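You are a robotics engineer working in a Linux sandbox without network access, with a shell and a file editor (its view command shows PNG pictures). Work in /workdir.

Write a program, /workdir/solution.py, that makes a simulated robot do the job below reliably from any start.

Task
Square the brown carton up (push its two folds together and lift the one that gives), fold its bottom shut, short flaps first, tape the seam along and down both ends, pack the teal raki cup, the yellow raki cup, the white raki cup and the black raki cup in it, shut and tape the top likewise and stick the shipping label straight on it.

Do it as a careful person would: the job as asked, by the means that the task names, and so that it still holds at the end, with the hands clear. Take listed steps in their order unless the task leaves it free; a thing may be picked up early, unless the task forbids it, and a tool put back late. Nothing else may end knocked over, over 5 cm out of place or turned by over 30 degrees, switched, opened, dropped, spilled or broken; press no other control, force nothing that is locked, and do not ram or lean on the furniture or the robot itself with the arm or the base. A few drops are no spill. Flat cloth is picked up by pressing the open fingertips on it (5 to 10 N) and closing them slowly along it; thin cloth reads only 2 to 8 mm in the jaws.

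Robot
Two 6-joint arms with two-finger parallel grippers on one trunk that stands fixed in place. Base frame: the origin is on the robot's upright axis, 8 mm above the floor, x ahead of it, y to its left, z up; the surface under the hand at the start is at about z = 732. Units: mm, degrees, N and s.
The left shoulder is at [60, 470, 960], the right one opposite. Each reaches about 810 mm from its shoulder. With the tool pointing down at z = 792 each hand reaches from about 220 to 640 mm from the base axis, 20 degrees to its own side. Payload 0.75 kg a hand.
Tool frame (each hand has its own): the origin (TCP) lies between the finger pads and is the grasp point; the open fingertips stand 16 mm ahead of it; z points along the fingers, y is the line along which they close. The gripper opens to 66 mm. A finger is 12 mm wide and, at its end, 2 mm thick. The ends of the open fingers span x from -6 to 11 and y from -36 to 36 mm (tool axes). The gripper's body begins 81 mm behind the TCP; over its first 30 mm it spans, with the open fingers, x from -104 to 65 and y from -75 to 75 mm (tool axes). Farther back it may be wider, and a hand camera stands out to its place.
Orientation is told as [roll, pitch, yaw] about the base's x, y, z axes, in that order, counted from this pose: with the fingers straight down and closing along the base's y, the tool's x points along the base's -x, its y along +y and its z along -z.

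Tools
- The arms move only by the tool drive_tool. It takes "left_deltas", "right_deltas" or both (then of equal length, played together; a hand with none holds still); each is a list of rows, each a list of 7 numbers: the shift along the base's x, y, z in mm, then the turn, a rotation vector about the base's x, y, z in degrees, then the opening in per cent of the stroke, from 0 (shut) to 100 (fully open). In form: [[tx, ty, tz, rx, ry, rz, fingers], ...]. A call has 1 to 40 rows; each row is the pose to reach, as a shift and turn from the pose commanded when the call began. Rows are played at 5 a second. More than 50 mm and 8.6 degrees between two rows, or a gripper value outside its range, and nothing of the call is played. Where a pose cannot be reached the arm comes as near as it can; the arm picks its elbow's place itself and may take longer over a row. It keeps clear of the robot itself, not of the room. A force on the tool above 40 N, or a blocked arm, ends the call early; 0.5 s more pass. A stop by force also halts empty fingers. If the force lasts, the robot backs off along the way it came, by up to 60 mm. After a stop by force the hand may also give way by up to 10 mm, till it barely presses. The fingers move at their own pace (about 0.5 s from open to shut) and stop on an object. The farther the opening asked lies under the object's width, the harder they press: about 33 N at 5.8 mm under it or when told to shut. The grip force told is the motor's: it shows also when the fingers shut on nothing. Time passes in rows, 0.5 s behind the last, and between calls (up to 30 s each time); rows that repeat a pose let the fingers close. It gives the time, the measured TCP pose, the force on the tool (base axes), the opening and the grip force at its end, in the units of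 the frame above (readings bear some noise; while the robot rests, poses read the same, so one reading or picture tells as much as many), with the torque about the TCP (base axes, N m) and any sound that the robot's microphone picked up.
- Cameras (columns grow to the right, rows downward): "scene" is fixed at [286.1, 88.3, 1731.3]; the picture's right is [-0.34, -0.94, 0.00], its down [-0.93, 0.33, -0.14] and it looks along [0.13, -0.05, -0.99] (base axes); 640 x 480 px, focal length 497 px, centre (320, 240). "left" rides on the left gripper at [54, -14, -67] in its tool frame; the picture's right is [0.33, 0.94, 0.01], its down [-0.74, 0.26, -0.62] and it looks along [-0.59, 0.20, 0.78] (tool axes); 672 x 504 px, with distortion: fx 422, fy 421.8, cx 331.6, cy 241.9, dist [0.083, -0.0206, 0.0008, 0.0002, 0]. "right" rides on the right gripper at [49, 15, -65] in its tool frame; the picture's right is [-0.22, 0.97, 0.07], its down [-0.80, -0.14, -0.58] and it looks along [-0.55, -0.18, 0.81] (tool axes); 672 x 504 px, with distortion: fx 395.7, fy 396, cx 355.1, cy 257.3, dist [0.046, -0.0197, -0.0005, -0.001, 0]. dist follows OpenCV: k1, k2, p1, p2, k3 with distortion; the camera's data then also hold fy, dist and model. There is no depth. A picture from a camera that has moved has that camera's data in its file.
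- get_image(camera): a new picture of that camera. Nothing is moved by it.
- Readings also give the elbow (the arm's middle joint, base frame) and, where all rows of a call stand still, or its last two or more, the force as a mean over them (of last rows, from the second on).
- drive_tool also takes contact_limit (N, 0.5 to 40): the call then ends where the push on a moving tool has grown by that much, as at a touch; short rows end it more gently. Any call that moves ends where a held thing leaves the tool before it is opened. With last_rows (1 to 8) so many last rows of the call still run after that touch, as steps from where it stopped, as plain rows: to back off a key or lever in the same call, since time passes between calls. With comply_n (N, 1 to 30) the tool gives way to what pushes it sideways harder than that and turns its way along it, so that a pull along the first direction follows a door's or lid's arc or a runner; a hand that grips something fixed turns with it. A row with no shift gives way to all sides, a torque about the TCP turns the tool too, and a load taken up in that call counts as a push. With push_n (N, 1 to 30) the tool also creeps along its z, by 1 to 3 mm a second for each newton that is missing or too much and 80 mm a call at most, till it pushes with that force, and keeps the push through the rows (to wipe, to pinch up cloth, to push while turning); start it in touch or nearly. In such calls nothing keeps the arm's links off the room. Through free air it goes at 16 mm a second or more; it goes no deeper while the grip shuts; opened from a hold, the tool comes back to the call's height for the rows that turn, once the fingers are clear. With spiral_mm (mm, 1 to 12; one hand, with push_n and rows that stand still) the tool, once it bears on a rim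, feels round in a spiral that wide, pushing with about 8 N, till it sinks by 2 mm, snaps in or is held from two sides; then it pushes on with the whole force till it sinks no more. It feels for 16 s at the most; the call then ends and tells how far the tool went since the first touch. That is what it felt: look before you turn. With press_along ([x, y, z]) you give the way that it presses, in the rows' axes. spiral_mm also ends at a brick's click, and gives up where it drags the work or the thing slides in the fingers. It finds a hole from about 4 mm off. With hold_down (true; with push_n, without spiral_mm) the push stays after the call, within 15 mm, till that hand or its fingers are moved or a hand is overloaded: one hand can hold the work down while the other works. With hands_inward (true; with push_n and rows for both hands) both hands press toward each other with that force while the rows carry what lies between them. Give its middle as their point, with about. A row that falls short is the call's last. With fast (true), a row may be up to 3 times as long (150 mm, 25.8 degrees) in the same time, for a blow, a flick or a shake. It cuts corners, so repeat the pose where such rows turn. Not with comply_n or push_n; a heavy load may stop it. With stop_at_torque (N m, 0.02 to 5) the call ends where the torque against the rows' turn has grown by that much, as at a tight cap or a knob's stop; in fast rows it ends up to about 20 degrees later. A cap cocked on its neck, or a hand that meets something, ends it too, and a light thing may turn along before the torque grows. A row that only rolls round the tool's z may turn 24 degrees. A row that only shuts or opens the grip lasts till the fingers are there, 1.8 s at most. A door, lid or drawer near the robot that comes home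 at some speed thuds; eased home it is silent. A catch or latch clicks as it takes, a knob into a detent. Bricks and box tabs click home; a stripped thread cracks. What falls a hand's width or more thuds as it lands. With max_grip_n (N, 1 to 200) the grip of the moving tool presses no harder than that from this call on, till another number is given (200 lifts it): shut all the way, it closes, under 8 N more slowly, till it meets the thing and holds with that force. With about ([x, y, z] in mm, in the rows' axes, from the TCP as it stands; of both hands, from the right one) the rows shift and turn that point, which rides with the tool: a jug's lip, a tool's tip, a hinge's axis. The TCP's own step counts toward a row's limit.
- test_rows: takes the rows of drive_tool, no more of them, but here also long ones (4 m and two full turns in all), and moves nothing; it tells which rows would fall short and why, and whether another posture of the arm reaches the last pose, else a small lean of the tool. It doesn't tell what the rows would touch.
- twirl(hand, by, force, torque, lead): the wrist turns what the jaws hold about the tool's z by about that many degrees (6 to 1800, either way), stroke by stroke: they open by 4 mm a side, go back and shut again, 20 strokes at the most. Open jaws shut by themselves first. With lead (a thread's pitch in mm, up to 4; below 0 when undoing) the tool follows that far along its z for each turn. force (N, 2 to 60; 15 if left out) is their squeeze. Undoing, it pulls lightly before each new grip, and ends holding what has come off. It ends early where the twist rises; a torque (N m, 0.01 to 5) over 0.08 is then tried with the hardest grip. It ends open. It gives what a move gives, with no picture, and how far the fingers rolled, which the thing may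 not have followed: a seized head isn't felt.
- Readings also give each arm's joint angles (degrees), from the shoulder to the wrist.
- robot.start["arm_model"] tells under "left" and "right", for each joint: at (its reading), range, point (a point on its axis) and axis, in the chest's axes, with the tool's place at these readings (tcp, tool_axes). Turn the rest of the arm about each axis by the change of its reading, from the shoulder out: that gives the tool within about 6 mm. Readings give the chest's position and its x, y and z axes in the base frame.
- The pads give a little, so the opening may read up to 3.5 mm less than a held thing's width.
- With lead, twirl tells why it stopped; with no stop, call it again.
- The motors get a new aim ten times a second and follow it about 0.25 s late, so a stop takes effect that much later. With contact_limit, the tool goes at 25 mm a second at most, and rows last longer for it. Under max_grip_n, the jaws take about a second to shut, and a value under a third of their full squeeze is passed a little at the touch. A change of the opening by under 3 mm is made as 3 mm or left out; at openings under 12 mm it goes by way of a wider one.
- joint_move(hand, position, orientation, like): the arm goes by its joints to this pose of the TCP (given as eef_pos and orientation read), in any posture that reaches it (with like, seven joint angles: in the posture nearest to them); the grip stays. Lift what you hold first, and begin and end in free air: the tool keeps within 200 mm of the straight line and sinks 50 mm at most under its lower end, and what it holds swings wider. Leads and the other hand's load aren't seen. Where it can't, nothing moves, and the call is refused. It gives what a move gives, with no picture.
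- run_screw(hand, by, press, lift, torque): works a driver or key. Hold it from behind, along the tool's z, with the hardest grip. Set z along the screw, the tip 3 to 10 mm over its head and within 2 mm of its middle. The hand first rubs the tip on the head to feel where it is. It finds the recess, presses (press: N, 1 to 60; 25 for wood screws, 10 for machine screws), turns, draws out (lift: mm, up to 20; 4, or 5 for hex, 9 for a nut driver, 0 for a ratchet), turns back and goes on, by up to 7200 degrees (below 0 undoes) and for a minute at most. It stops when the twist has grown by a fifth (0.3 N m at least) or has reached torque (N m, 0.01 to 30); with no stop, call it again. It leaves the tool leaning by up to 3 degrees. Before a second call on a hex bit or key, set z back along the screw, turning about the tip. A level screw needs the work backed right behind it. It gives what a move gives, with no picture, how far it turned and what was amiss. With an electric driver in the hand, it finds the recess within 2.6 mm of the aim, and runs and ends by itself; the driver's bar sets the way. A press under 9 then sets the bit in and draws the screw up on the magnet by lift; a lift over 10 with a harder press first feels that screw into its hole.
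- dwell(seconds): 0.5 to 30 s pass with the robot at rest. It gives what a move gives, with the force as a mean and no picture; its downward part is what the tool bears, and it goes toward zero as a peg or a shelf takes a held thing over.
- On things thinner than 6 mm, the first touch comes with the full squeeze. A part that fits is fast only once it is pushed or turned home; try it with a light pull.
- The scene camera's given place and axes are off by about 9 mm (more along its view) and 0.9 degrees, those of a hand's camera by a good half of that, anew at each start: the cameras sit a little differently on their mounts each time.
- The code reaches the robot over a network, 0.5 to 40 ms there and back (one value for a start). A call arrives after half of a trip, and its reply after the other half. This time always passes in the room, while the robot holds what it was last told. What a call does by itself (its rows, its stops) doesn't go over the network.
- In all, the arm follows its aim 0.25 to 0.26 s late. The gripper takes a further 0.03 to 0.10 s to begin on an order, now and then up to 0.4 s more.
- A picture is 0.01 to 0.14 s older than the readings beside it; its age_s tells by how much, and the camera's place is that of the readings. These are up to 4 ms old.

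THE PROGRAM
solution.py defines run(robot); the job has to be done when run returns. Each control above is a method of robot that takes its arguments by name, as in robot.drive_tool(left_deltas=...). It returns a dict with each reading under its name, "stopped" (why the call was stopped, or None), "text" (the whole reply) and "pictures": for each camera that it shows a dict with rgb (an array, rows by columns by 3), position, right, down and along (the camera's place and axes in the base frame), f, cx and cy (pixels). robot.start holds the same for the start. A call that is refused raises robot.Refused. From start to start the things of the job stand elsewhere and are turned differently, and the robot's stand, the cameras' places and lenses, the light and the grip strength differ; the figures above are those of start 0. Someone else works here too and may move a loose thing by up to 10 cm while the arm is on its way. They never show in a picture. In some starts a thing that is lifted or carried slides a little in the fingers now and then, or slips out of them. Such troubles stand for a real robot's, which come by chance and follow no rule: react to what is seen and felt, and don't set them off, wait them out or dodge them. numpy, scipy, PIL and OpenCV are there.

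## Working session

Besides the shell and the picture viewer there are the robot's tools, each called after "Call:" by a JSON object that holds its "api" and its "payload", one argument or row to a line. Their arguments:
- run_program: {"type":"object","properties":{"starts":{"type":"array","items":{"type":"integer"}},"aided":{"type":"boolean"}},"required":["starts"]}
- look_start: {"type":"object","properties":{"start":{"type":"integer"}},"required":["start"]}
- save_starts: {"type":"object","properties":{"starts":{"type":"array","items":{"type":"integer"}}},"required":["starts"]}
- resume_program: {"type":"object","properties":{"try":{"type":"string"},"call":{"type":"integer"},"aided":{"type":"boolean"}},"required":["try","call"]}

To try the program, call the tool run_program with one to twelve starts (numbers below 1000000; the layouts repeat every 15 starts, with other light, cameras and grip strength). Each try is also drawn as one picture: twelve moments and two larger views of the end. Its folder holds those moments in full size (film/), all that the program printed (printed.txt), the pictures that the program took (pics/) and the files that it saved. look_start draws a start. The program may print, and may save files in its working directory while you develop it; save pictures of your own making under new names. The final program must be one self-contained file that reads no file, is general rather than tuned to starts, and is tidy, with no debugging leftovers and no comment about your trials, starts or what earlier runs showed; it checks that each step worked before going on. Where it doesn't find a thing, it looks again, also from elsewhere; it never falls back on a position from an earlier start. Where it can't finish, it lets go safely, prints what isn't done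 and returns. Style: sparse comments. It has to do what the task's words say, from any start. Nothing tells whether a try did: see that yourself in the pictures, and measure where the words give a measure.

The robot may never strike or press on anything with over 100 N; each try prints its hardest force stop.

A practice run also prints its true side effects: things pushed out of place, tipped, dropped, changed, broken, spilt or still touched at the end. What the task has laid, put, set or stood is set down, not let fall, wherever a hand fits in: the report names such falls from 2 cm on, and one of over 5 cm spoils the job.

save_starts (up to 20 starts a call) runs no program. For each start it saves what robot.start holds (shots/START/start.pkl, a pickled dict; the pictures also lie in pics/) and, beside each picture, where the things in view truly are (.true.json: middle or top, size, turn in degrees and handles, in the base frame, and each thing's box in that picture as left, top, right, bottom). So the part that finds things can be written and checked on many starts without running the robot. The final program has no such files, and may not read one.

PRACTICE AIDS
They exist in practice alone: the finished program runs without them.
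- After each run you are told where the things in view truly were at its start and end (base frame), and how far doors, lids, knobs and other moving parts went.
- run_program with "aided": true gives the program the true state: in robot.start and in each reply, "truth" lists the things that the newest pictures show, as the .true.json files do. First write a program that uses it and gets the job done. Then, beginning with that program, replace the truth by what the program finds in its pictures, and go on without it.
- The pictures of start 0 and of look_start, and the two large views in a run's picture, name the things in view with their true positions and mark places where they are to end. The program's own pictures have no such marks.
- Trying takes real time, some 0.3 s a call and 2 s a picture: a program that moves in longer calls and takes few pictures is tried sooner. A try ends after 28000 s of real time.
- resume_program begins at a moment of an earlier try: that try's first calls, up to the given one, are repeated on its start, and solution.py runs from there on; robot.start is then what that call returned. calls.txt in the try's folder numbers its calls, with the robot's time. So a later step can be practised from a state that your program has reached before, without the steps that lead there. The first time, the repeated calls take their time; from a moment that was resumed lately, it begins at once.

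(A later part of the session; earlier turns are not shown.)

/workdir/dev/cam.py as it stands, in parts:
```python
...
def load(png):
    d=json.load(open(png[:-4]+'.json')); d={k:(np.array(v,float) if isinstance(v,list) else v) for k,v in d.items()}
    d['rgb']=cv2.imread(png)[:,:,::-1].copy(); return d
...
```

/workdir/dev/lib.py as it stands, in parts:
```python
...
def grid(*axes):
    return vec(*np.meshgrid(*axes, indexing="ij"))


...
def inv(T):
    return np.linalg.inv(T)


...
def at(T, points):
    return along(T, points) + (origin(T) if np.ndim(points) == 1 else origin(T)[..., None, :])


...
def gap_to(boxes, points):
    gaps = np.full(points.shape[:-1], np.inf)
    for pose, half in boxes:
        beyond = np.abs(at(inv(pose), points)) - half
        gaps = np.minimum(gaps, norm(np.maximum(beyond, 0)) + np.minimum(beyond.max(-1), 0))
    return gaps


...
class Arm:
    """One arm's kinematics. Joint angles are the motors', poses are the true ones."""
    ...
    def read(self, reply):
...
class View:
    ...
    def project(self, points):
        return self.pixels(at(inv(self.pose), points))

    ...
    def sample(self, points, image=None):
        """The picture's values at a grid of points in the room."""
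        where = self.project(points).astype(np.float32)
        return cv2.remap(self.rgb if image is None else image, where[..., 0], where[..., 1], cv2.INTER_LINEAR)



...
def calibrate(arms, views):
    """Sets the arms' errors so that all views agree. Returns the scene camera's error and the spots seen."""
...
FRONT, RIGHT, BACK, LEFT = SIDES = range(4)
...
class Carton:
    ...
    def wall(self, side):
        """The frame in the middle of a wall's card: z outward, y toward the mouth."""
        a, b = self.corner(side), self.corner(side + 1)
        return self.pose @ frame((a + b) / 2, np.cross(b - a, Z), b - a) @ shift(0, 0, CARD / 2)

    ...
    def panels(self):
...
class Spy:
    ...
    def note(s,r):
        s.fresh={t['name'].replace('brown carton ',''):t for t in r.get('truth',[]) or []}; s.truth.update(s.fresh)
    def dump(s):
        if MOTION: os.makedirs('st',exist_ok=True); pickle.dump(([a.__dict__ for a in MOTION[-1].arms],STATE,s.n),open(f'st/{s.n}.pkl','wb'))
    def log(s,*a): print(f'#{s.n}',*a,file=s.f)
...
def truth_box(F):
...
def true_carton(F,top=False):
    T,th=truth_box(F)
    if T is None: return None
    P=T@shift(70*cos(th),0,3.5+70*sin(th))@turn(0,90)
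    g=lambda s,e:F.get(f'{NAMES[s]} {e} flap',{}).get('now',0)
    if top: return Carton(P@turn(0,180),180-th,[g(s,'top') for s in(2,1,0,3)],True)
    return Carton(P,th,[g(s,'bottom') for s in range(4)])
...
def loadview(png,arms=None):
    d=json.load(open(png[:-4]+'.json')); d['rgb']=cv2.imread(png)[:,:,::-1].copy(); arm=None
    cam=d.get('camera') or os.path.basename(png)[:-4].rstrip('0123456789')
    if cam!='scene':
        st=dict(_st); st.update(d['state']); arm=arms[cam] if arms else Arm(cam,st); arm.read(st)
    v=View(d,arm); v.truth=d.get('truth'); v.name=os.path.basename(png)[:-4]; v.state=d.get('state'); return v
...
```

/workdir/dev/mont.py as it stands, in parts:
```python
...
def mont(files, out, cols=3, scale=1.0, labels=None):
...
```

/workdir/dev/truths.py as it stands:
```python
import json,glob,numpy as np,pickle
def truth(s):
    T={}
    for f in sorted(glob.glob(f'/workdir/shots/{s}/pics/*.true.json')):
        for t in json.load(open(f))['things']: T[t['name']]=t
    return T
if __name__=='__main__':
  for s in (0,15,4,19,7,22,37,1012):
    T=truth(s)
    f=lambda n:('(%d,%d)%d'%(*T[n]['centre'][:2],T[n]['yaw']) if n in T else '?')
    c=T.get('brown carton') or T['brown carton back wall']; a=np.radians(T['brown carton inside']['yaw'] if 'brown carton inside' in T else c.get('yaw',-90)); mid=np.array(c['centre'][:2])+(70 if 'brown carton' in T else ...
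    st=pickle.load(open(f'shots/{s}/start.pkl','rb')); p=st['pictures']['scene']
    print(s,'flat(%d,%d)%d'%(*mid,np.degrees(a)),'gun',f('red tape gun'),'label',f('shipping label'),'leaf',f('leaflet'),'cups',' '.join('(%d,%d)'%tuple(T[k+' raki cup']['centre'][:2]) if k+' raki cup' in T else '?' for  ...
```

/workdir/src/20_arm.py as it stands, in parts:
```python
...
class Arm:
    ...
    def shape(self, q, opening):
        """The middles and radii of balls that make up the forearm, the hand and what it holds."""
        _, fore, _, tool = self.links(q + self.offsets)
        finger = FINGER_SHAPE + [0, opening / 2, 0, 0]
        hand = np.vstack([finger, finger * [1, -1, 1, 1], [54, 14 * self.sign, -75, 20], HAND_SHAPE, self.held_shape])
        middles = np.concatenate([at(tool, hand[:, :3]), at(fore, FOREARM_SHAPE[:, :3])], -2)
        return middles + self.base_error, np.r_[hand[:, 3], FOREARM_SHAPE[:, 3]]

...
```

```bash
cd /workdir && cat > dev/tcal.py <<'EOF'
import sys,time,glob; sys.path.insert(0,'/workdir/dev')
from lib import *
from multiprocessing import Pool
cv2.setNumThreads(1)
def one(d):
    s=int(d.split('start')[1].strip('/')); st=pickle.load(open(f'/workdir/shots/{s}/start.pkl','rb')); arms={n:Arm(n,st) for n in('left','right')}
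    V=[loadview(f,arms) for f in sorted(glob.glob(d+'/my/*.png'))][1:]
    t=time.time(); e,P=calibrate(list(arms.values()),V)
    truth={}
    for v in V: truth.update(v.truth)
    pickle.dump((arms,V,P,e,truth),open(f'/workdir/dev/ck/cal{s}.pkl','wb'))
    return f"{s} t{time.time()-t:.0f} n{len(P)} scene{e} "+' '.join(str(np.r_[A.offsets,A.base_error]) for A in arms.values())
if __name__=='__main__':
    with Pool(2) as p:
        for r in p.map(one,sys.argv[1:]): print(r)
EOF
OMP_NUM_THREADS=1 OPENBLAS_NUM_THREADS=1 python3 dev/tcal.py runs/063_* runs/064_* 2>&1 | sed 's/  */ /g'
```

```text
14 t9 n8819 scene[ 5.2 8.3 3.7 0.2 0.3 -0. ] [-0. 0.6 -0.4 0.4 -0.5 -2.7 -2.6 -0.3 -0.2] [-0.6 0.4 -0.3 1.6 0.2 0.6 -1.4 -1.4 0. ]
3 t8 n6072 scene[-4. 2.8 -0.1 0.1 0.4 0.3] [ 0.4 -0.6 0.8 -1.8 1.8 1.7 8. -2.2 -0.5] [ 1.8 0.4 -0.5 -4.7 -0.6 -0.9 -1.2 0.9 0.5]
7 t8 n3970 scene[-1.6 -2.8 0.7 -1.1 0.2 -0. ] [ 0.5 -0.2 0.4 -3.4 1.4 1. 0.6 -1.8 0.6] [ 1.5 -0.1 0.1 -3.3 -0.7 -5. 1. 4. -0.6]
0 t8 n7738 scene[ 0.7 1.5 -2.1 0.5 1.1 -0.3] [ 0.9 0.4 0.1 -1.5 -2. -1.8 -3.2 -0.5 1. ] [-0.3 0.2 0.2 -0. 1.2 -1. 2.2 -0. -0.9]
1 t7 n6167 scene[ 0.4 3.4 5. -0.1 0.3 -0. ] [ 1.1 0.4 -0.2 -4.2 -1.4 1.7 -1.6 -0.8 -1.4] [-0.2 0.5 -0.4 1.5 -1.3 3.2 1.1 -0.2 1.1]
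10 t8 n5218 scene[ 0.4 -1.8 -2.5 -1. 0.1 -0.2] [ 1. -0.1 0.3 -4.5 2.2 -0.2 -2.8 -0.8 0.4] [ 0.2 -0.1 0. 0.3 1.7 0.5 2.3 1.5 -0.4]
11 t8 n6019 scene[ -0.3 0.1 -10.6 -1.4 0.7 0.2] [ 0.4 0.4 0. -1.3 -0.5 -0.1 0.7 -0.1 -1. ] [ 0.2 0.5 -0.2 -0.4 -1. 0.6 -0.5 0.1 1.4]
12 t7 n5970 scene[ 1.7 0.9 -6.2 0.1 -0.3 -0.3] [ 1.4 0. 0. -4. -0.6 4.2 -7.2 0.5 -1.6] [-0.4 -0.1 0.4 1.8 1.4 0.2 2.8 -0.9 2.3]
13 t7 n6439 scene[-3.2 -3.5 21.1 -0.6 0.2 0.5] [-0.4 -0.2 0. 1.6 1.2 -0.2 6.6 0.7 -0.1] [ 1.5 0.1 0. -4.6 -1.5 -2.4 -1.4 0.3 -0.1]
2 t6 n3182 scene[-1.2 0.2 -1.1 0.2 0.6 0. ] [ 1.1 0.5 0. -3. -0. 2.2 0.8 -3.2 -0.3] [ 1.6 0.7 0.3 -5.8 -0.1 -2.3 0.4 3. 0.3]
4 t7 n5857 scene[ 0.4 0.6 -2.4 -0.2 0.2 0.4] [-0.3 -0.1 -0.1 2. -1.3 0.7 1.8 1.8 -1.8] [ 0.1 0.1 0.3 -0.5 -2.5 -0.3 -2.3 -2.1 2.1]
5 t6 n6828 scene[ 0.3 0. 11.6 -0. -0.1 0.2] [-0.3 -0.2 -0.2 0.9 1.9 -1.4 2.2 0.8 -0.6] [ 0.7 0.1 -0.3 -1.7 -0.2 -0.4 -2.6 -0.8 0.4]
6 t7 n6298 scene[-2.9 6.4 2.8 0.8 0.6 -0.1] [-0.6 0.2 0.4 2.6 -0.7 1.9 1.9 0.5 0.6] [-0.7 0.1 0.4 1.6 0.3 2.6 0.7 -2.4 -0.7]
8 t8 n5782 scene[ 4.3 -1.5 -12.9 0.1 -0.2 0.1] [ 0.2 0.1 0.1 -2.1 1. -0.5 -0.9 -2.1 0.1] [ 1.8 0.1 0.1 -4.4 -1.5 -0.1 -2.8 3.4 0.1]
9 t8 n6460 scene[-2.5 2.7 -3.5 0.3 0. -0.5] [-0.3 -0.2 -0.7 0.9 -0. 0.6 -1.6 -0.4 -0.4] [-0.5 -0.7 0. 1.2 1.8 0.6 5.7 -0.5 0.6]
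```

```bash
cd /workdir && cat dev/mont.py; cat > dev/data.py <<'EOF'
import sys,time,glob; sys.path.insert(0,'/workdir/dev')
from lib import *
from mont import mont
import lib; sys.modules['__main__'].Arm=Arm
def data(s):
    arms,V,P,e,T=pickle.load(open(f'/workdir/dev/ck/cal{s}.pkl','rb'))
    for f in sorted(glob.glob(f'/workdir/shots/{s}/pics/*.true.json')):
        for t in json.load(open(f))['things']: T.setdefault(t['name'].replace('brown carton ',''),t)
    return arms,V,P,e,T
def truez(T): return truth_box(T)[0][2,3]
def show(ims,cols,scale=1.,names=None,to='a'): mont(ims,f'/workdir/view/{to}.png',cols,scale,names or [str(k) for k in range(len(ims))])
EOF
cat > /tmp/a.py <<'EOF'
exec(open('/workdir/dev/data.py').read())
ims=[]
for s in range(15):
    arms,V,P,e,T=data(s); z=truez(T)
    G=grid(np.arange(900,150,-3),np.arange(700,-520,-3),[z])[:,:,0]
    ims.append(V[-1].sample(G)[:,:,::-1].copy())
show(ims,4)
EOF
python3 /tmp/a.py
```

```text
import sys, cv2, numpy as np
def mont(files, out, cols=3, scale=1.0, labels=None):
    ims=[]
    for i,f in enumerate(files):
        im=cv2.imread(f) if isinstance(f,str) else f
        im=cv2.resize(im,None,fx=scale,fy=scale,interpolation=cv2.INTER_AREA if scale<1 else cv2.INTER_CUBIC)
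        lab=labels[i] if labels else (f.split('/')[-1] if isinstance(f,str) else str(i))
        cv2.putText(im,lab,(4,im.shape[0]-6),0,0.5,(0,0,0),3);cv2.putText(im,lab,(4,im.shape[0]-6),0,0.5,(0,255,255),1)
        ims.append(im)
    h=max(i.shape[0] for i in ims); w=max(i.shape[1] for i in ims)
    rows=(len(ims)+cols-1)//cols
    M=np.zeros((rows*h,cols*w,3),np.uint8)
    for k,im in enumerate(ims):
        r,c=divmod(k,cols); M[r*h:r*h+im.shape[0],c*w:c*w+im.shape[1]]=im
    cv2.imwrite(out,M)
if __name__=='__main__':
    mont(sys.argv[4:],sys.argv[1],int(sys.argv[2]),float(sys.argv[3]))
```

View /workdir/view/a.png

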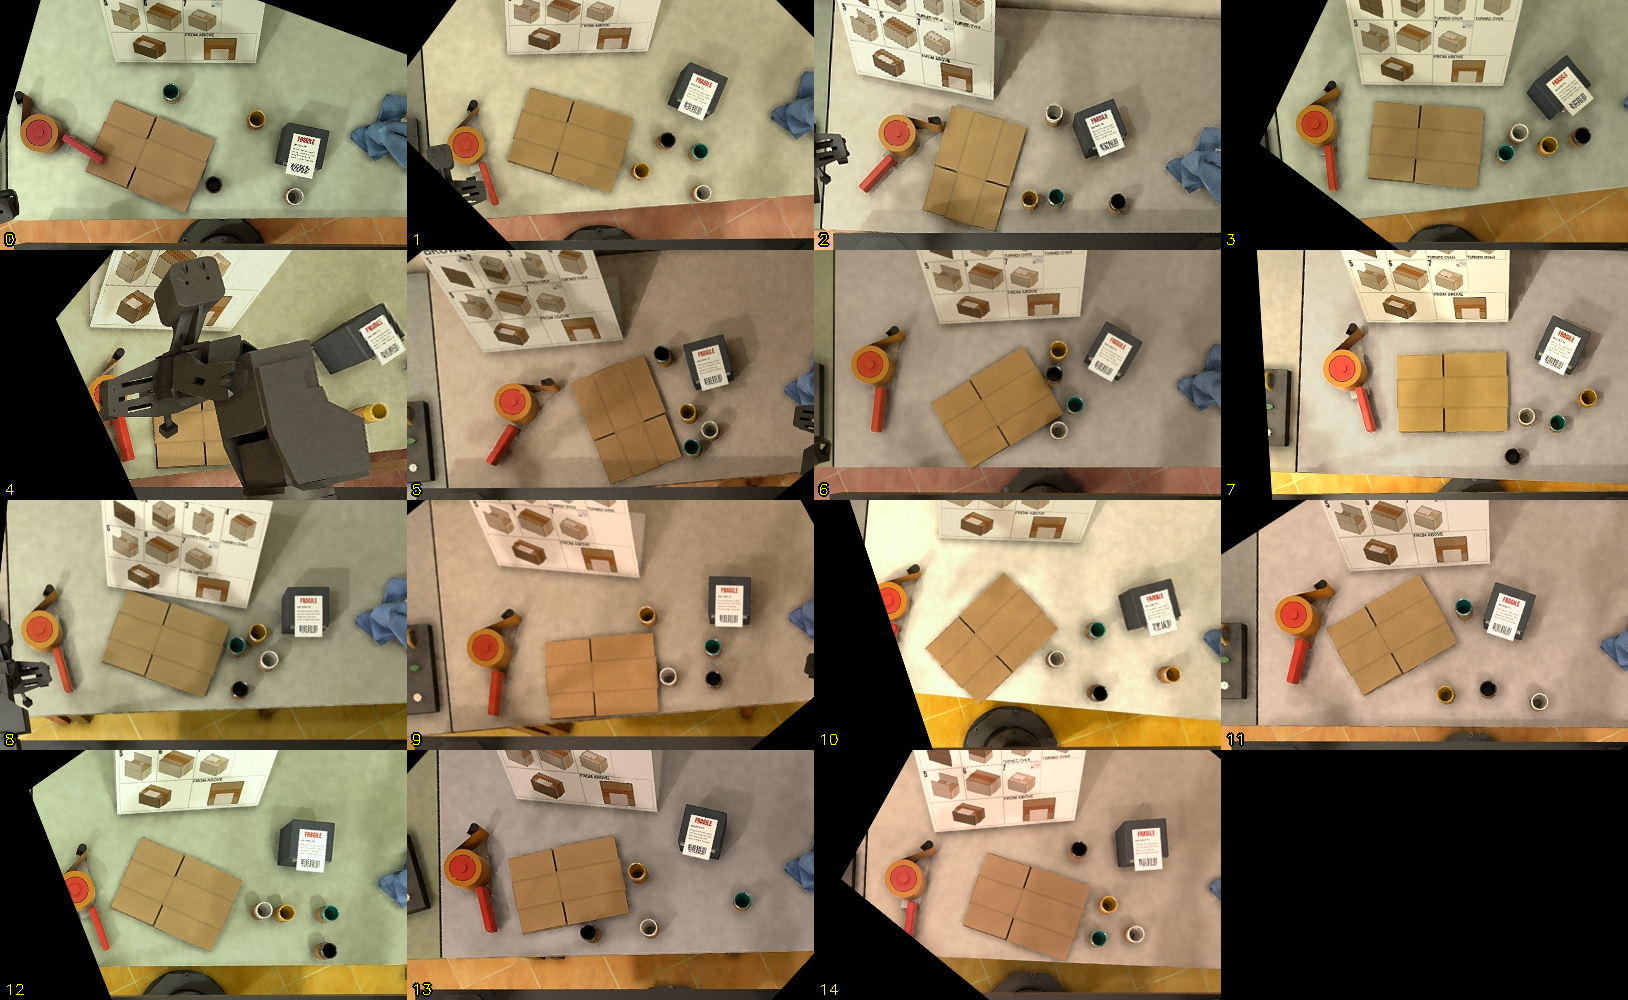

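```bash
cd /workdir && cat > /tmp/a.py <<'EOF'
import sys; sys.path.insert(0,'dev')
from truths import *
for s in list(range(15))+[15,19,22,37,1012]:
    T=truth(s); g=lambda n:T[n]['size'] if n in T else '?'
    h=lambda n:T[n].get('foot_top_z') if n in T else '?'
    print(s,g('brown carton back wall'),g('brown carton left wall'),g('teal raki cup'),g('white raki cup'),g('shipping label'),g('label feeder'),g('red tape gun'),g('leaflet'),h('shipping label'),h('teal raki cup'))
print(truth(7)['red tape gun'],truth(7)['shipping label'],truth(7).get('leaflet'))
EOF
python3 /tmp/a.py | sed 's/\.0//g; s/, /,/g'
```

```text
Traceback (most recent call last):
  File "/tmp/a.py", line 6, in <module>
    print(s,g('brown carton back wall'),g('brown carton left wall'),g('teal raki cup'),g('white raki cup'),g('shipping label'),g('label feeder'),g('red tape gun'),g('leaflet'),h('shipping label'),h('teal raki cup'))
            ~^^^^^^^^^^^^^^^^^^^^^^^^^^
  File "/tmp/a.py", line 4, in <lambda>
    T=truth(s); g=lambda n:T[n]['size'] if n in T else '?'
                           ~~~~^^^^^^^^
KeyError: 'size'
```

```bash
cd /workdir && cat > /tmp/a.py <<'EOF'
import sys; sys.path.insert(0,'dev')
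from truths import *
print(truth(7)['red tape gun'],truth(7)['shipping label'],truth(7).get('leaflet'))
for s in list(range(15))+[15,19,22,37,1012]:
    T=truth(s); g=lambda n:[v for k,v in T[n].items() if 'size' in k or 'length' in k][:1] if n in T else '?'
    h=lambda n:T[n].get('foot_top_z') if n in T else '?'
    print(s,g('brown carton'),g('brown carton inside'),g('teal raki cup'),g('white raki cup'),g('shipping label'),g('label feeder'),g('red tape gun'),g('leaflet'),h('shipping label'),h('teal raki cup'))
EOF
python3 /tmp/a.py | sed 's/\.0//g; s/, /,/g; s/\[\[/[/g; s/\]\]/]/g'
```

```text
Traceback (most recent call last):
  File "/tmp/a.py", line 3, in <module>
    print(truth(7)['red tape gun'],truth(7)['shipping label'],truth(7).get('leaflet'))
          ~~~~~~~~^^^^^^^^^^^^^^^^
KeyError: 'red tape gun'
```

```bash
cd /workdir && cat > /tmp/a.py <<'EOF'
exec(open('/workdir/dev/data.py').read())
from truths import truth
T=data(7)[4]; print(T['red tape gun'],T['shipping label'],T.get('leaflet'))
for s in list(range(15))+[15,19,22,37,1012]:
    T=data(s)[4] if s<15 else truth(s); g=lambda n:[v for k,v in T[n].items() if 'size' in k or 'length' in k or 'half' in k][:1] if n in T else '?'
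    h=lambda n:T[n].get('foot_top_z') if n in T else '?'
    print(s,g('brown carton'),g('teal raki cup'),g('white raki cup'),g('shipping label'),g('label feeder'),g('red tape gun'),g('leaflet'),h('shipping label'),h('teal raki cup'))
EOF
python3 /tmp/a.py | sed 's/\.0//g; s/, /,/g; s/\[\[/[/g; s/\]\]/]/g'
```

```text
{'name': 'red tape gun','centre': [500,289,779],'size': [307,125,58],'yaw': 14,'tilt': 0,'foot_top_z': [750,808],'handles': [414,249,779]} {'name': 'shipping label','centre': [570,-307,825],'size': [76,114,0],'yaw': -116,'tilt': 0,'foot_top_z': [824,826]} {'name': 'leaflet','centre': [780,43,882],'size': [420,193,265],'yaw': -90,'tilt': 0,'foot_top_z': [750,1015]}
0 [190,91,4] [48,46,50] [48,46,50] [76,114,0] [120,118,75] [307,125,58] [420,193,265] [806,808] [732,782]
1 [190,91,4] [47,44,49] [47,44,49] [76,114,0] [120,118,75] [307,125,58] [420,193,265] [809,810] [734,783]
2 [190,91,4] [49,46,51] [49,46,51] [76,114,0] [120,118,75] [307,125,58] [420,193,265] [808,809] [734,784]
3 [190,91,4] [49,46,51] [49,46,51] [76,114,0] [120,118,75] [307,125,58] [420,193,265] [814,815] [740,791]
4 [190,91,4] [49,46,51] [49,46,51] [76,114,0] [120,118,75] [307,125,58] [420,193,265] [806,808] [732,783]
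5 [190,91,4] [48,46,50] [48,46,50] [76,114,0] [120,118,75] [307,125,58] [420,193,265] [813,814] [738,789]
6 [190,91,4] [50,47,52] [50,47,52] [76,114,0] [120,118,75] [307,125,58] [420,193,265] [822,823] [747,799]
7 [190,91,4] [47,45,49] [47,45,49] [76,114,0] [120,118,75] [307,125,58] [420,193,265] [824,826] [750,799]
8 [190,91,4] [50,47,52] [50,47,52] [76,114,0] [120,118,75] [307,125,58] [420,193,265] [820,822] [746,798]
9 [190,91,4] [48,45,50] [48,45,50] [76,114,0] [120,118,75] [307,125,58] [420,193,265] [809,810] [734,784]
10 [190,91,4] [47,45,49] [47,45,49] [76,114,0] [120,118,75] [307,125,58] [420,193,265] [809,810] [734,783]
11 [190,91,4] [48,46,50] [48,46,50] [76,114,0] [120,118,75] [307,125,58] [420,193,265] [819,821] [745,795]
12 [190,91,4] [47,44,49] [47,44,49] [76,114,0] [120,118,75] [307,125,58] [420,193,265] [809,810] [734,783]
13 [190,91,4] [49,47,51] [49,47,51] [76,114,0] [120,118,75] [307,125,58] [420,193,265] [819,820] [744,796]
14 [190,91,4] [47,45,50] [47,45,50] [76,114,0] [120,118,75] [307,125,58] [420,193,265] [818,819] [743,793]
15 ? [48,46,50] [48,46,50] [76,114,0] [120,118,75] ? ? [806,808] [732,782]
19 ? [49,46,51] [49,46,51] [76,114,0] [120,118,75] ? ? [806,808] [732,783]
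22 [190,91,4] [47,45,49] [47,45,49] [76,114,0] ? ? ? [824,826] [750,799]
37 [190,91,4] [47,45,49] [47,45,49] [76,114,0] ? ? ? [824,826] [750,799]
1012 [190,91,4] [47,45,49] [47,45,49] [76,114,0] ? ? ? [824,826] [750,799]
```

```bash
cd /workdir && cat > /tmp/a.py <<'EOF'
exec(open('/workdir/dev/data.py').read())
def col(v,pts):
    px=v.project(pts); ok=(px>3).all(1)&(px<np.array(v.rgb.shape[1::-1])-3).all(1)&(at(inv(v.pose),pts)[:,2]>0)
    if ok.sum()<5: return None
    c=v.rgb[px[ok,1].astype(int),px[ok,0].astype(int)]; c=c[c.max(1)>70]
    return np.median(c,0) if len(c)>4 else None
for s in range(15):
    arms,V,P,e,T=data(s); z=truez(T); C=true_carton(T)
    cp=at(C.wall(BACK),grid(np.arange(-80,80,20),np.arange(-90,90,20),[0]).reshape(-1,3)); tp=grid(np.arange(320,580,20),np.arange(-400,500,20),[z]).reshape(-1,3); tp=tp[gap_to(C.panels(),tp)>30]
    out=[]
    for a in (arms['left'],arms['right'],None):
        vs=[v for v in V if v.arm is a]
        cc=np.array([c for c in (col(v,cp) for v in vs[:3]) if c is not None]); tt=np.array([c for c in (col(v,tp) for v in vs[:3]) if c is not None])
        allp=np.concatenate([v.rgb[::8,::8].reshape(-1,3) for v in vs]).astype(float); w=np.median(allp[allp.min(1)>np.percentile(allp.min(1),55)],0)
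        if s==14: print(cc.tolist(),tt.tolist())
        f=lambda c:'%3d %3d %3d'%(100*np.log(c[0]/w[0]*w[1]/c[1]),100*np.log(c[1]/w[1]*w[2]/c[2]),100*c[1]/w[1])
        out.append(f"w{w.astype(int)} c {f(np.median(cc,0))} t {f(np.median(tt,0))}")
    print('%2d'%s,' | '.join(out))
EOF
python3 /tmp/a.py
```

```text
 0 w[181 166 125] c  29  35  60 t  -1   2 102 | w[183 160 134] c  25  22  75 t  -1   3  96 | w[172 179 143] c  27  22  69 t   0   1  94
 1 w[218 190 141] c  16  36  70 t   0   1  98 | w[193 174 147] c  18  27  66 t   0  -1  95 | w[193 186 144] c  19  31  68 t   1   0  94
 2 w[205 190 156] c  17  35  62 t   2   0  78 | w[176 171 159] c  17  34  74 t   2   2  84 | w[187 173 140] c  13  28  83 t   0   0  86
 3 w[162 157 146] c  19  28  71 t  -1   4  91 | w[161 153 134] c  17  29  72 t  -1   5  83 | w[168 167 135] c  19  33  72 t   4   2  88
 4 w[247 221 172] c  18  33  72 t   0   9  84 | w[220 201 171] c  24  31  65 t   1   8  77 | w[216 204 167] c  14  28  71 t   0  -2  41
 5 w[180 165 137] c  17  31  66 t  14   2  75 | w[189 171 129] c  18  31  63 t   2   0  88 | w[165 146 115] c  20  33  69 t   6  -2  89
 6 w[189 178 144] c  19  34  72 t   0   0  92 | w[223 202 160] c  18  46  75 t  -2   0  88 | w[167 150 129] c  19  46  80 t   0   0  96
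 7 w[237 199 172] c  20  48  72 t  17  -1  72 | w[219 186 164] c  19  40  71 t   4  -4  75 | w[193 174 151] c  14  53  88 t   5   0 100
 8 w[189 184 149] c  15  36  61 t  -1   1  91 | w[184 180 139] c  14  34  64 t  -1   2  72 | w[177 171 140] c  14  31  76 t  -1   1  90
 9 w[199 186 134] c  20  31  71 t   4   0  80 | w[180 179 130] c  22  32  72 t   2  -1  84 | w[185 157 124] c  21  31  82 t   5   0  87
10 w[253 241 195] c  18  33  58 t  -3  -1 103 | w[241 225 181] c  17  32  66 t   0   0 100 | w[242 222 181] c  20  33  63 t   0  -2  97
11 w[187 176 156] c  13  35  69 t   2   0  90 | w[182 165 155] c  13  38  77 t   0   0  97 | w[197 170 148] c  14  38  79 t   1   0  97
12 w[220 215 173] c  17  28  74 t  -1  10  90 | w[215 216 160] c  24  31  66 t   0   6  85 | w[186 198 154] c  23  28  73 t   2   3  89
13 w[168 158 122] c  19  43  69 t   1  -4  89 | w[179 164 136] c  20  37  75 t   0  -4  92 | w[160 144 124] c  22  38  79 t   2  -5  93
[[166.0, 133.0, 84.0], [157.0, 126.0, 80.0]] [[190.5, 156.0, 121.0], [173.5, 159.5, 127.0], [148.5, 137.5, 109.0]]
[[149.0, 119.0, 72.0], [148.0, 119.5, 73.0]] [[180.0, 171.5, 135.0], [167.0, 160.5, 124.5], [183.0, 174.5, 136.0]]
[[172.0, 120.0, 79.0]] [[191.0, 151.5, 125.0]]
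14 w[208 192 156] c  14  24  67 t   2   4  81 | w[197 187 149] c  16  27  63 t   0   1  91 | w[220 182 152] c  17  23  65 t   4   1  83
```

```bash
cd /workdir && cat exp/sq.py exp/over.py exp/stand.py exp/long.py exp/long2.py | cut -c1-330
```

```text
def poke(C,u,w,side,lean,x,g=66):
    z=vec(-side*sin(lean),0,-cos(lean)); up=vec(-side*cos(lean),0,sin(lean))
    return C@frame(vec(u,0,w)+up*g/2,z,x)@shift(-TIP)
def run(robot):
    spy=Spy(robot); m=Motion(spy); usecal(m,7); L,R=m.arms
    G=shift(500,289,779)@turn(2,14)@shift(-92.7,-17.6,0)
    def gun(tag): g=spy.fresh.get('red tape gun'); spy.log(tag,g and [g[k] for k in('yaw','tilt','foot_top_z','handles')],'e',difference(L.target,L.pose),'F',L.force,spy.last['left_moment'],L.width,spy.last['left_gripper_force'])
    T=G@frame([50,0,0],[cos(57),0,-sin(57)],-X)
    m.play({L:m.sweep(L,L.ik(shift(0,0,70)@T),50)}); m.move(L,T,6); gun('down'); m.grip(L,0); gun('grip')
    for h in (20,60):
        m.move(L,shift(0,0,h)@T,4); gun(f'up{h}')
    spy.pic('left')
    m.move(L,shift(20,105,40)@T,8); gun('over'); m.move(L,shift(20,105,3)@T,4); gun('down'); m.grip(L,50); m.move(L,shift(20,105,100)@T); gun('off')
    C=shift(471.7,71,749.7)@turn(2,-90)
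    a=poke(C,-100,2,-1,32,-Y,0); b=poke(C,241,10,1,20,-Y)
    up=shift(0,0,90)
    m.play({L:m.sweep(L,L.ik(up@a),0),R:m.sweep(R,R.ik(up@b),66)}); m.move(L,shift(0,0,12)@a); m.move(L,a,3);  a=poke(C,-96,2,-1,32,-Y,0); m.move(L,a,3)
    m.move(R,shift(0,0,12)@b); m.move(R,b,3)
    arc=lambda t,lean=20:poke(C,95+140*cos(t),6+140*sin(t),1,lean,-Y)
    m.move(R,arc(2),2)
    def both(t,f,n=6,lean=20):
        p=vec(0,f*cos(t*.42),-f*sin(t*.42))
        m.play({L:m.line(L,a,push=-p*[1,1,0],count=n),R:m.line(R,arc(t,lean),push=p,count=n)}); report(spy,m,f't{t} f{f}',L,R)
    both(2,6); f=6
    while f<14 and spy.box()[1]<3: f+=2; both(7,f)
    both(14,f); both(22,8); both(30,6,lean=25);both(42,4,lean=30); a=poke(C,-96,2,-1,44,-Y,0); both(56,3,lean=35); both(72,3,lean=35)
    def top(t,h=0,lean=35,tilt=0): return C@shift(95+140*cos(t),0,4+h+140*sin(t))@turn(0,tilt)@poke(np.eye(4),0,0,1,lean,-Y)
    for t in (80,88,95):
        m.play({R:m.line(R,top(t,tilt=10),push=[0,3,-6],count=5),L:m.line(L,shift(0,0,t-75)@a,push=[0,-2,0],count=5)});report(spy,m,f'press{t}',L,R)
    m.move(L,shift(0,20,20)@a,4);m.move(L,shift(0,170,160)@a); report(spy,m,'Lout',R)
    checkpoint(spy,m,'sq95',C=C)
    for t in np.arange(105,146,10):
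        m.move(R,top(t,tilt=20,lean=40),4,push=[0,1,-6]); report(spy,m,f'on{t}',R)
    spy.pic('right')
    for t in np.arange(137,80,-8):
        m.move(R,top(t,2,tilt=20,lean=40),4); report(spy,m,f'back{t}',R)
    m.move(R,top(t,30,tilt=20,lean=40),2); report(spy,m,'free',R)
    checkpoint(spy,m,'sq',C=C)
    m.take(spy.dwell(seconds=30)); report(spy,m,'dwell')
def poke(C,u,w,side,lean,x,g=66):
    z=vec(-side*sin(lean),0,-cos(lean)); up=vec(-side*cos(lean),0,sin(lean))
    return C@frame(vec(u,0,w)+up*g/2,z,x)@shift(-TIP)
def run(robot):
    spy,m,e=restore(robot,'sq95'); L,R=m.arms; C=e['C']
    def top(t,h=0,lean=35,tilt=0): return C@shift(95+140*cos(t),0,4+h+140*sin(t))@turn(0,tilt)@poke(np.eye(4),0,0,1,lean,-Y)
    for hold,cycles in ((0,4),(25,1),(25,1)):
        for k in range(cycles):
            m.move(R,[top(t,tilt=20,lean=40) for t in np.arange(105,146,10)],6,push=[0,1,-6]); report(spy,m,f'on',R)
            if hold: m.take(spy.dwell(seconds=hold)); report(spy,m,f'held',R)
            m.move(R,[top(t,tilt=20,lean=40) for t in np.arange(135,94,-10)],6,push=[0,0,-4]); report(spy,m,f'mid',R)
        m.move(R,[top(t,2,tilt=20,lean=40) for t in (90,84)]+[top(82,25,tilt=20,lean=40)],4); report(spy,m,'free',R)
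        C,t=spy.box()
        m.move(R,top(t,0,tilt=20,lean=40),4); m.move(R,top(t,0,tilt=20,lean=40),4,push=[0,0,-8]);m.move(R,top(98,0,tilt=20,lean=40),4,push=[0,1,-8]); report(spy,m,'again',R)
def run(robot):
    spy,m,e=restore(robot,'035_start7',40); L,R=m.arms; c=true_carton(spy.fresh); zt=749.7
    m.move(R,shift(0,-100,40)@R.target)
    def H(P,pitch,back=0):
        out=[]
        for a,side in ((L,LEFT),(R,RIGHT)):
            F=P@inv(c.pose)@c.flap(BOTTOM,side); n=F[:3,2]; want=vec(cos(pitch),0,-sin(pitch)); z=unit(want-n*(want@n)); y=n*np.sign(n[1])
            out.append(frame(at(F,[0,52,0]),z,np.cross(y,z))@shift(0,0,-back))
        return out
    m.play({a:m.sweep(a,a.ik(shift(0,0,80)@T),40) for a,T in zip(m.arms,H(c.pose,20,70))})
    both(m,*H(c.pose,20,45)); both(m,*H(c.pose,20),6); spy.log(L.q,R.q)
    m.play({a:[(a.goal,0,a.push)]*3 for a in m.arms},max_grip_n=1.5); report(spy,m,'pinch',L,R)
    goal=vec(390,45,zt+116.4)
    def P(a,h): 
        T=c.pose@turn(0,-a); T[:3,3]+=(goal-T[:3,3])*a/90; T[2,3]=zt+116.4*sin(a)+73*cos(a)+h; return T
    for a,h in ((15,3),(30,5),(45,5),(60,10),(75,15),(90,20),(90,10),(90,0)):
        both(m,*H(P(a,h),20+a*.83),8 if h>10 or a<90 else 3)
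    m.play({a:[(a.goal,30,a.push)]*3 for a in m.arms},max_grip_n=200); report(spy,m,'open',L,R)
    both(m,*H(P(90,0),88,50),8); report(spy,m,'off')
    c=true_carton(spy.fresh)
    def S(f,r=55,gap=0):
        out=[]
        for a,side in ((L,LEFT),(R,RIGHT)):
            F=c.flap(BOTTOM,side,f); n=c.wall(side)[:3,2]; lean=np.interp(f,[0,90,135],[55,35,30]); z=unit(-n*sin(lean)-Z*cos(lean))
            out.append(frame(at(F,[0,r,4+gap]),z,n)@shift(-TIP))
        return out
    m.play({a:m.sweep(a,a.ik(T,a.goal),60) for a,T in zip(m.arms,S(0,100,30))}); both(m,*S(0,55,15)); spy.log(L.q,R.q)
    def go(fs,tag,force=3,each=True):
        for f in fs:
            both(m,*S(f),5,*[-c.flap(BOTTOM,s,f)[:3,2]*force*min(1,f/40) for s in(LEFT,RIGHT)])
            if each or f==fs[-1]: report(spy,m,f'{tag}{f}',L,R)
    go([15,30,45,60,75,90,102],'f',3,False); go([80,55],'back',0,False); go([80,102],'f',3,False); go([80,55],'back',0,False)
    both(m,*S(50,55,15)); report(spy,m,'free'); spy.log('SHORT DONE'); c=true_carton(spy.fresh)
    # right holds its flap, left takes over both
    up=shift(0,0,60); u=c.pose[:3,0]; w=c.pose[:3,2]
    def hold(f,r,lean,gap=0): return frame(at(c.flap(BOTTOM,RIGHT,f),[0,r,5+gap]),-u*sin(lean)-Z*cos(lean),u)@shift(-TIP)
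    def span(f,gap=0): return frame(at(c.flap(BOTTOM,LEFT,f),[0,62.5,2+gap])+34*u-5*w,-Z,w)@shift(-TIP)
    m.move(L,up@L.target); m.play({L:m.sweep(L,L.ik(shift(-40*u)@span(56,30),L.goal),66)}); spy.log(L.q)
    m.move(R,hold(56,40,60,8)); m.move(R,[hold(f,40,60) for f in (56,70,85,96)],4,push=[0,0,-4]); report(spy,m,'Rhold',R)
    m.move(L,span(56,8),8); m.move(L,[span(f) for f in (56,70,85,100)],4,push=[0,0,-2]);m.move(L,span(100),4,push=[0,0,-8]); report(spy,m,'span',L); spy.pic('left','span')
    m.move(R,shift(60*u+40*Z)@R.target,10); report(spy,m,'Roff',L); spy.log('SPAN DONE')
    def long(side,f,s,gap=0,r=58):
        F=c.flap(BOTTOM,side,f); n=c.wall(side)[:3,2]; lean=np.interp(f,[0,90],[50,30] if side==FRONT else [25,10])
        z=unit(-n*sin(lean)-Z*cos(lean)-u*np.sign(s)*.6)
        return frame(at(F,[0,r,5+gap])+u*s,z,-Z)@shift(-TIP)
    m.move(R,shift(-110*w+20*Z)@R.target,opening=0); m.play({R:m.sweep(R,R.ik(shift(40*u)@long(FRONT,0,65,40),vec(0,0,0,0,40,0)))}); spy.log(R.q); m.move(R,long(FRONT,0,65,8))
    for f in (10,20,30,38):
        p=-c.flap(BOTTOM,FRONT,f)[:3,2]*4*min(1,f/30)
        both(m,span(100),long(FRONT,f,65),4,vec(-p[0],-p[1],-8),p); report(spy,m,f'long{f}',L,R)
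    spy.pic('right','long')
    m.move(L,shift(0,0,90)@span(100),6); report(spy,m,'Lout',L,R);m.move(L,shift(-80*u+50*Z)@L.target)
    for f in (55,70,90):
        m.move(R,long(FRONT,f,65),4,push=[0,0,-5]); report(spy,m,f'long{f}',R)
    spy.pic('scene'); spy.dump()
def run(robot):
    spy,m,e=restore(robot,'038_start7',93); L,R=m.arms; c=true_carton(spy.fresh); zt=749.7
    def long(side,f,s,back=0,r=52):
        u=c.pose[:3,0]; F=c.flap(BOTTOM,side,f); z=-F[:3,1]*cos(55)-u*np.sign(s)*sin(55)
        return frame(at(F,[0,r,0])+u*s,z,-F[:3,1])@shift(0,0,-back)
    u=c.pose[:3,0]
    m.move(L,shift(0,130,30)@L.target)
    m.play({L:m.sweep(L,L.ik(long(BACK,0,-78,120),vec(0,0,0,0,-1e4,0)),24)}); m.move(L,long(BACK,0,-78),8); m.grip(L,0); report(spy,m,'pinch',L,R)
    for f in (20,40,55,66):
        m.move(L,long(BACK,f,-78),6,push=np.r_[0,0,-2,u*150*min(1,f/30)]); report(spy,m,f'long{f}',L,R); spy.log(L.q)
    both(m,long(BACK,42,-78),long(FRONT,42,75)); P=c.pose.copy()
    for k in range(5):
        c.pose=nudged(P,np.r_[0,20*k/4,5,0,0,-48*k/4]); both(m,long(BACK,42,-78),long(FRONT,42,75))
    c.pose[2,3]-=5; both(m,long(BACK,42,-78),long(FRONT,42,75),3); report(spy,m,'turned',L,R); spy.log(L.q,R.q)
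    m.play({a:[(a.goal,20,a.push)]*3 for a in m.arms}); both(m,long(BACK,42,-78,70),long(FRONT,42,75,70)); report(spy,m,'free')
    both(m,shift(-40,90,80)@L.target,shift(0,0,60)@R.target)
    c=true_carton(spy.fresh); u=c.pose[:3,0]; w=c.pose[:3,2]; top=origin(c.pose)+47.5*Z; hd=heading(c.pose)+180
    G=lambda h:aim(top+Z*(h+3),hd,55)
    m.play({R:m.sweep(R,R.ik(G(100)),66)}); m.move(R,G(65))
    for k in range(2):
        m.move(R,G(0),5,push=[0,0,-6]); report(spy,m,'press',R); m.move(R,G(55),8); report(spy,m,'up',R)
    c=true_carton(spy.fresh); u=c.pose[:3,0]; top=origin(c.pose)+47.5*Z; hd=heading(c.pose)+180
    G=lambda h:aim(top-u*40+Z*(h+5),hd+48,35)
    m.move(R,G(60)); spy.log(R.q); m.move(R,G(0),5,push=[0,0,-8]); report(spy,m,'hold',R); spy.log(R.q); spy.pic('right'); spy.pic('scene'); spy.dump()
def run(robot):
    spy,m,e=restore(robot,'039_start7',108); L,R=m.arms; c=true_carton(spy.fresh); zt=749.7
    def long(side,f,s,back=0,r=52):
        u=c.pose[:3,0]; F=c.flap(BOTTOM,side,f); z=-F[:3,1]*cos(55)-u*np.sign(s)*sin(55)
        return frame(at(F,[0,r,0])+u*s,z,-F[:3,1])@shift(0,0,-back)
    u=c.pose[:3,0]; w=c.pose[:3,2]
    m.grip(R,20); m.move(R,long(FRONT,42,75,70)); report(spy,m,'Roff',L)
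    for f in (50,58,66):
        m.move(L,long(BACK,f,-78),6,push=np.r_[0,0,-2,u*150]); report(spy,m,f'long{f}',L); spy.log(L.q)
    m.move(L,long(BACK,50,-78),6)
    top=origin(c.pose)+47.5*Z; hd=heading(c.pose)+180
    G=lambda h,s=40,o=0,p=55,d=0:aim(top+u*s+Z*(h+3)+w*d,hd+o,p)
    m.move(R,shift(0,0,50)@R.target)
    m.play({R:m.sweep(R,R.ik(G(90,d=-6)),66)}); m.move(R,G(60,d=-6)); spy.pic('right','above')
    m.move(R,G(36,d=-4),5,push=[0,0,-4]); report(spy,m,'land',R);spy.pic('right','land')
    m.grip(L,20); m.move(L,long(BACK,52,-78,70)); report(spy,m,'Loff',R)
    m.move(R,G(0),5,push=[0,0,-10]); report(spy,m,'press',R); spy.pic('right','press')
    m.move(L,shift(-40,90,80)@L.target)
    m.move(R,G(0,-30,40,38),5,push=[0,0,-10]); report(spy,m,'slide',R); spy.pic('right','slide'); spy.log(R.q)
    spy.pic('scene'); spy.dump()
```

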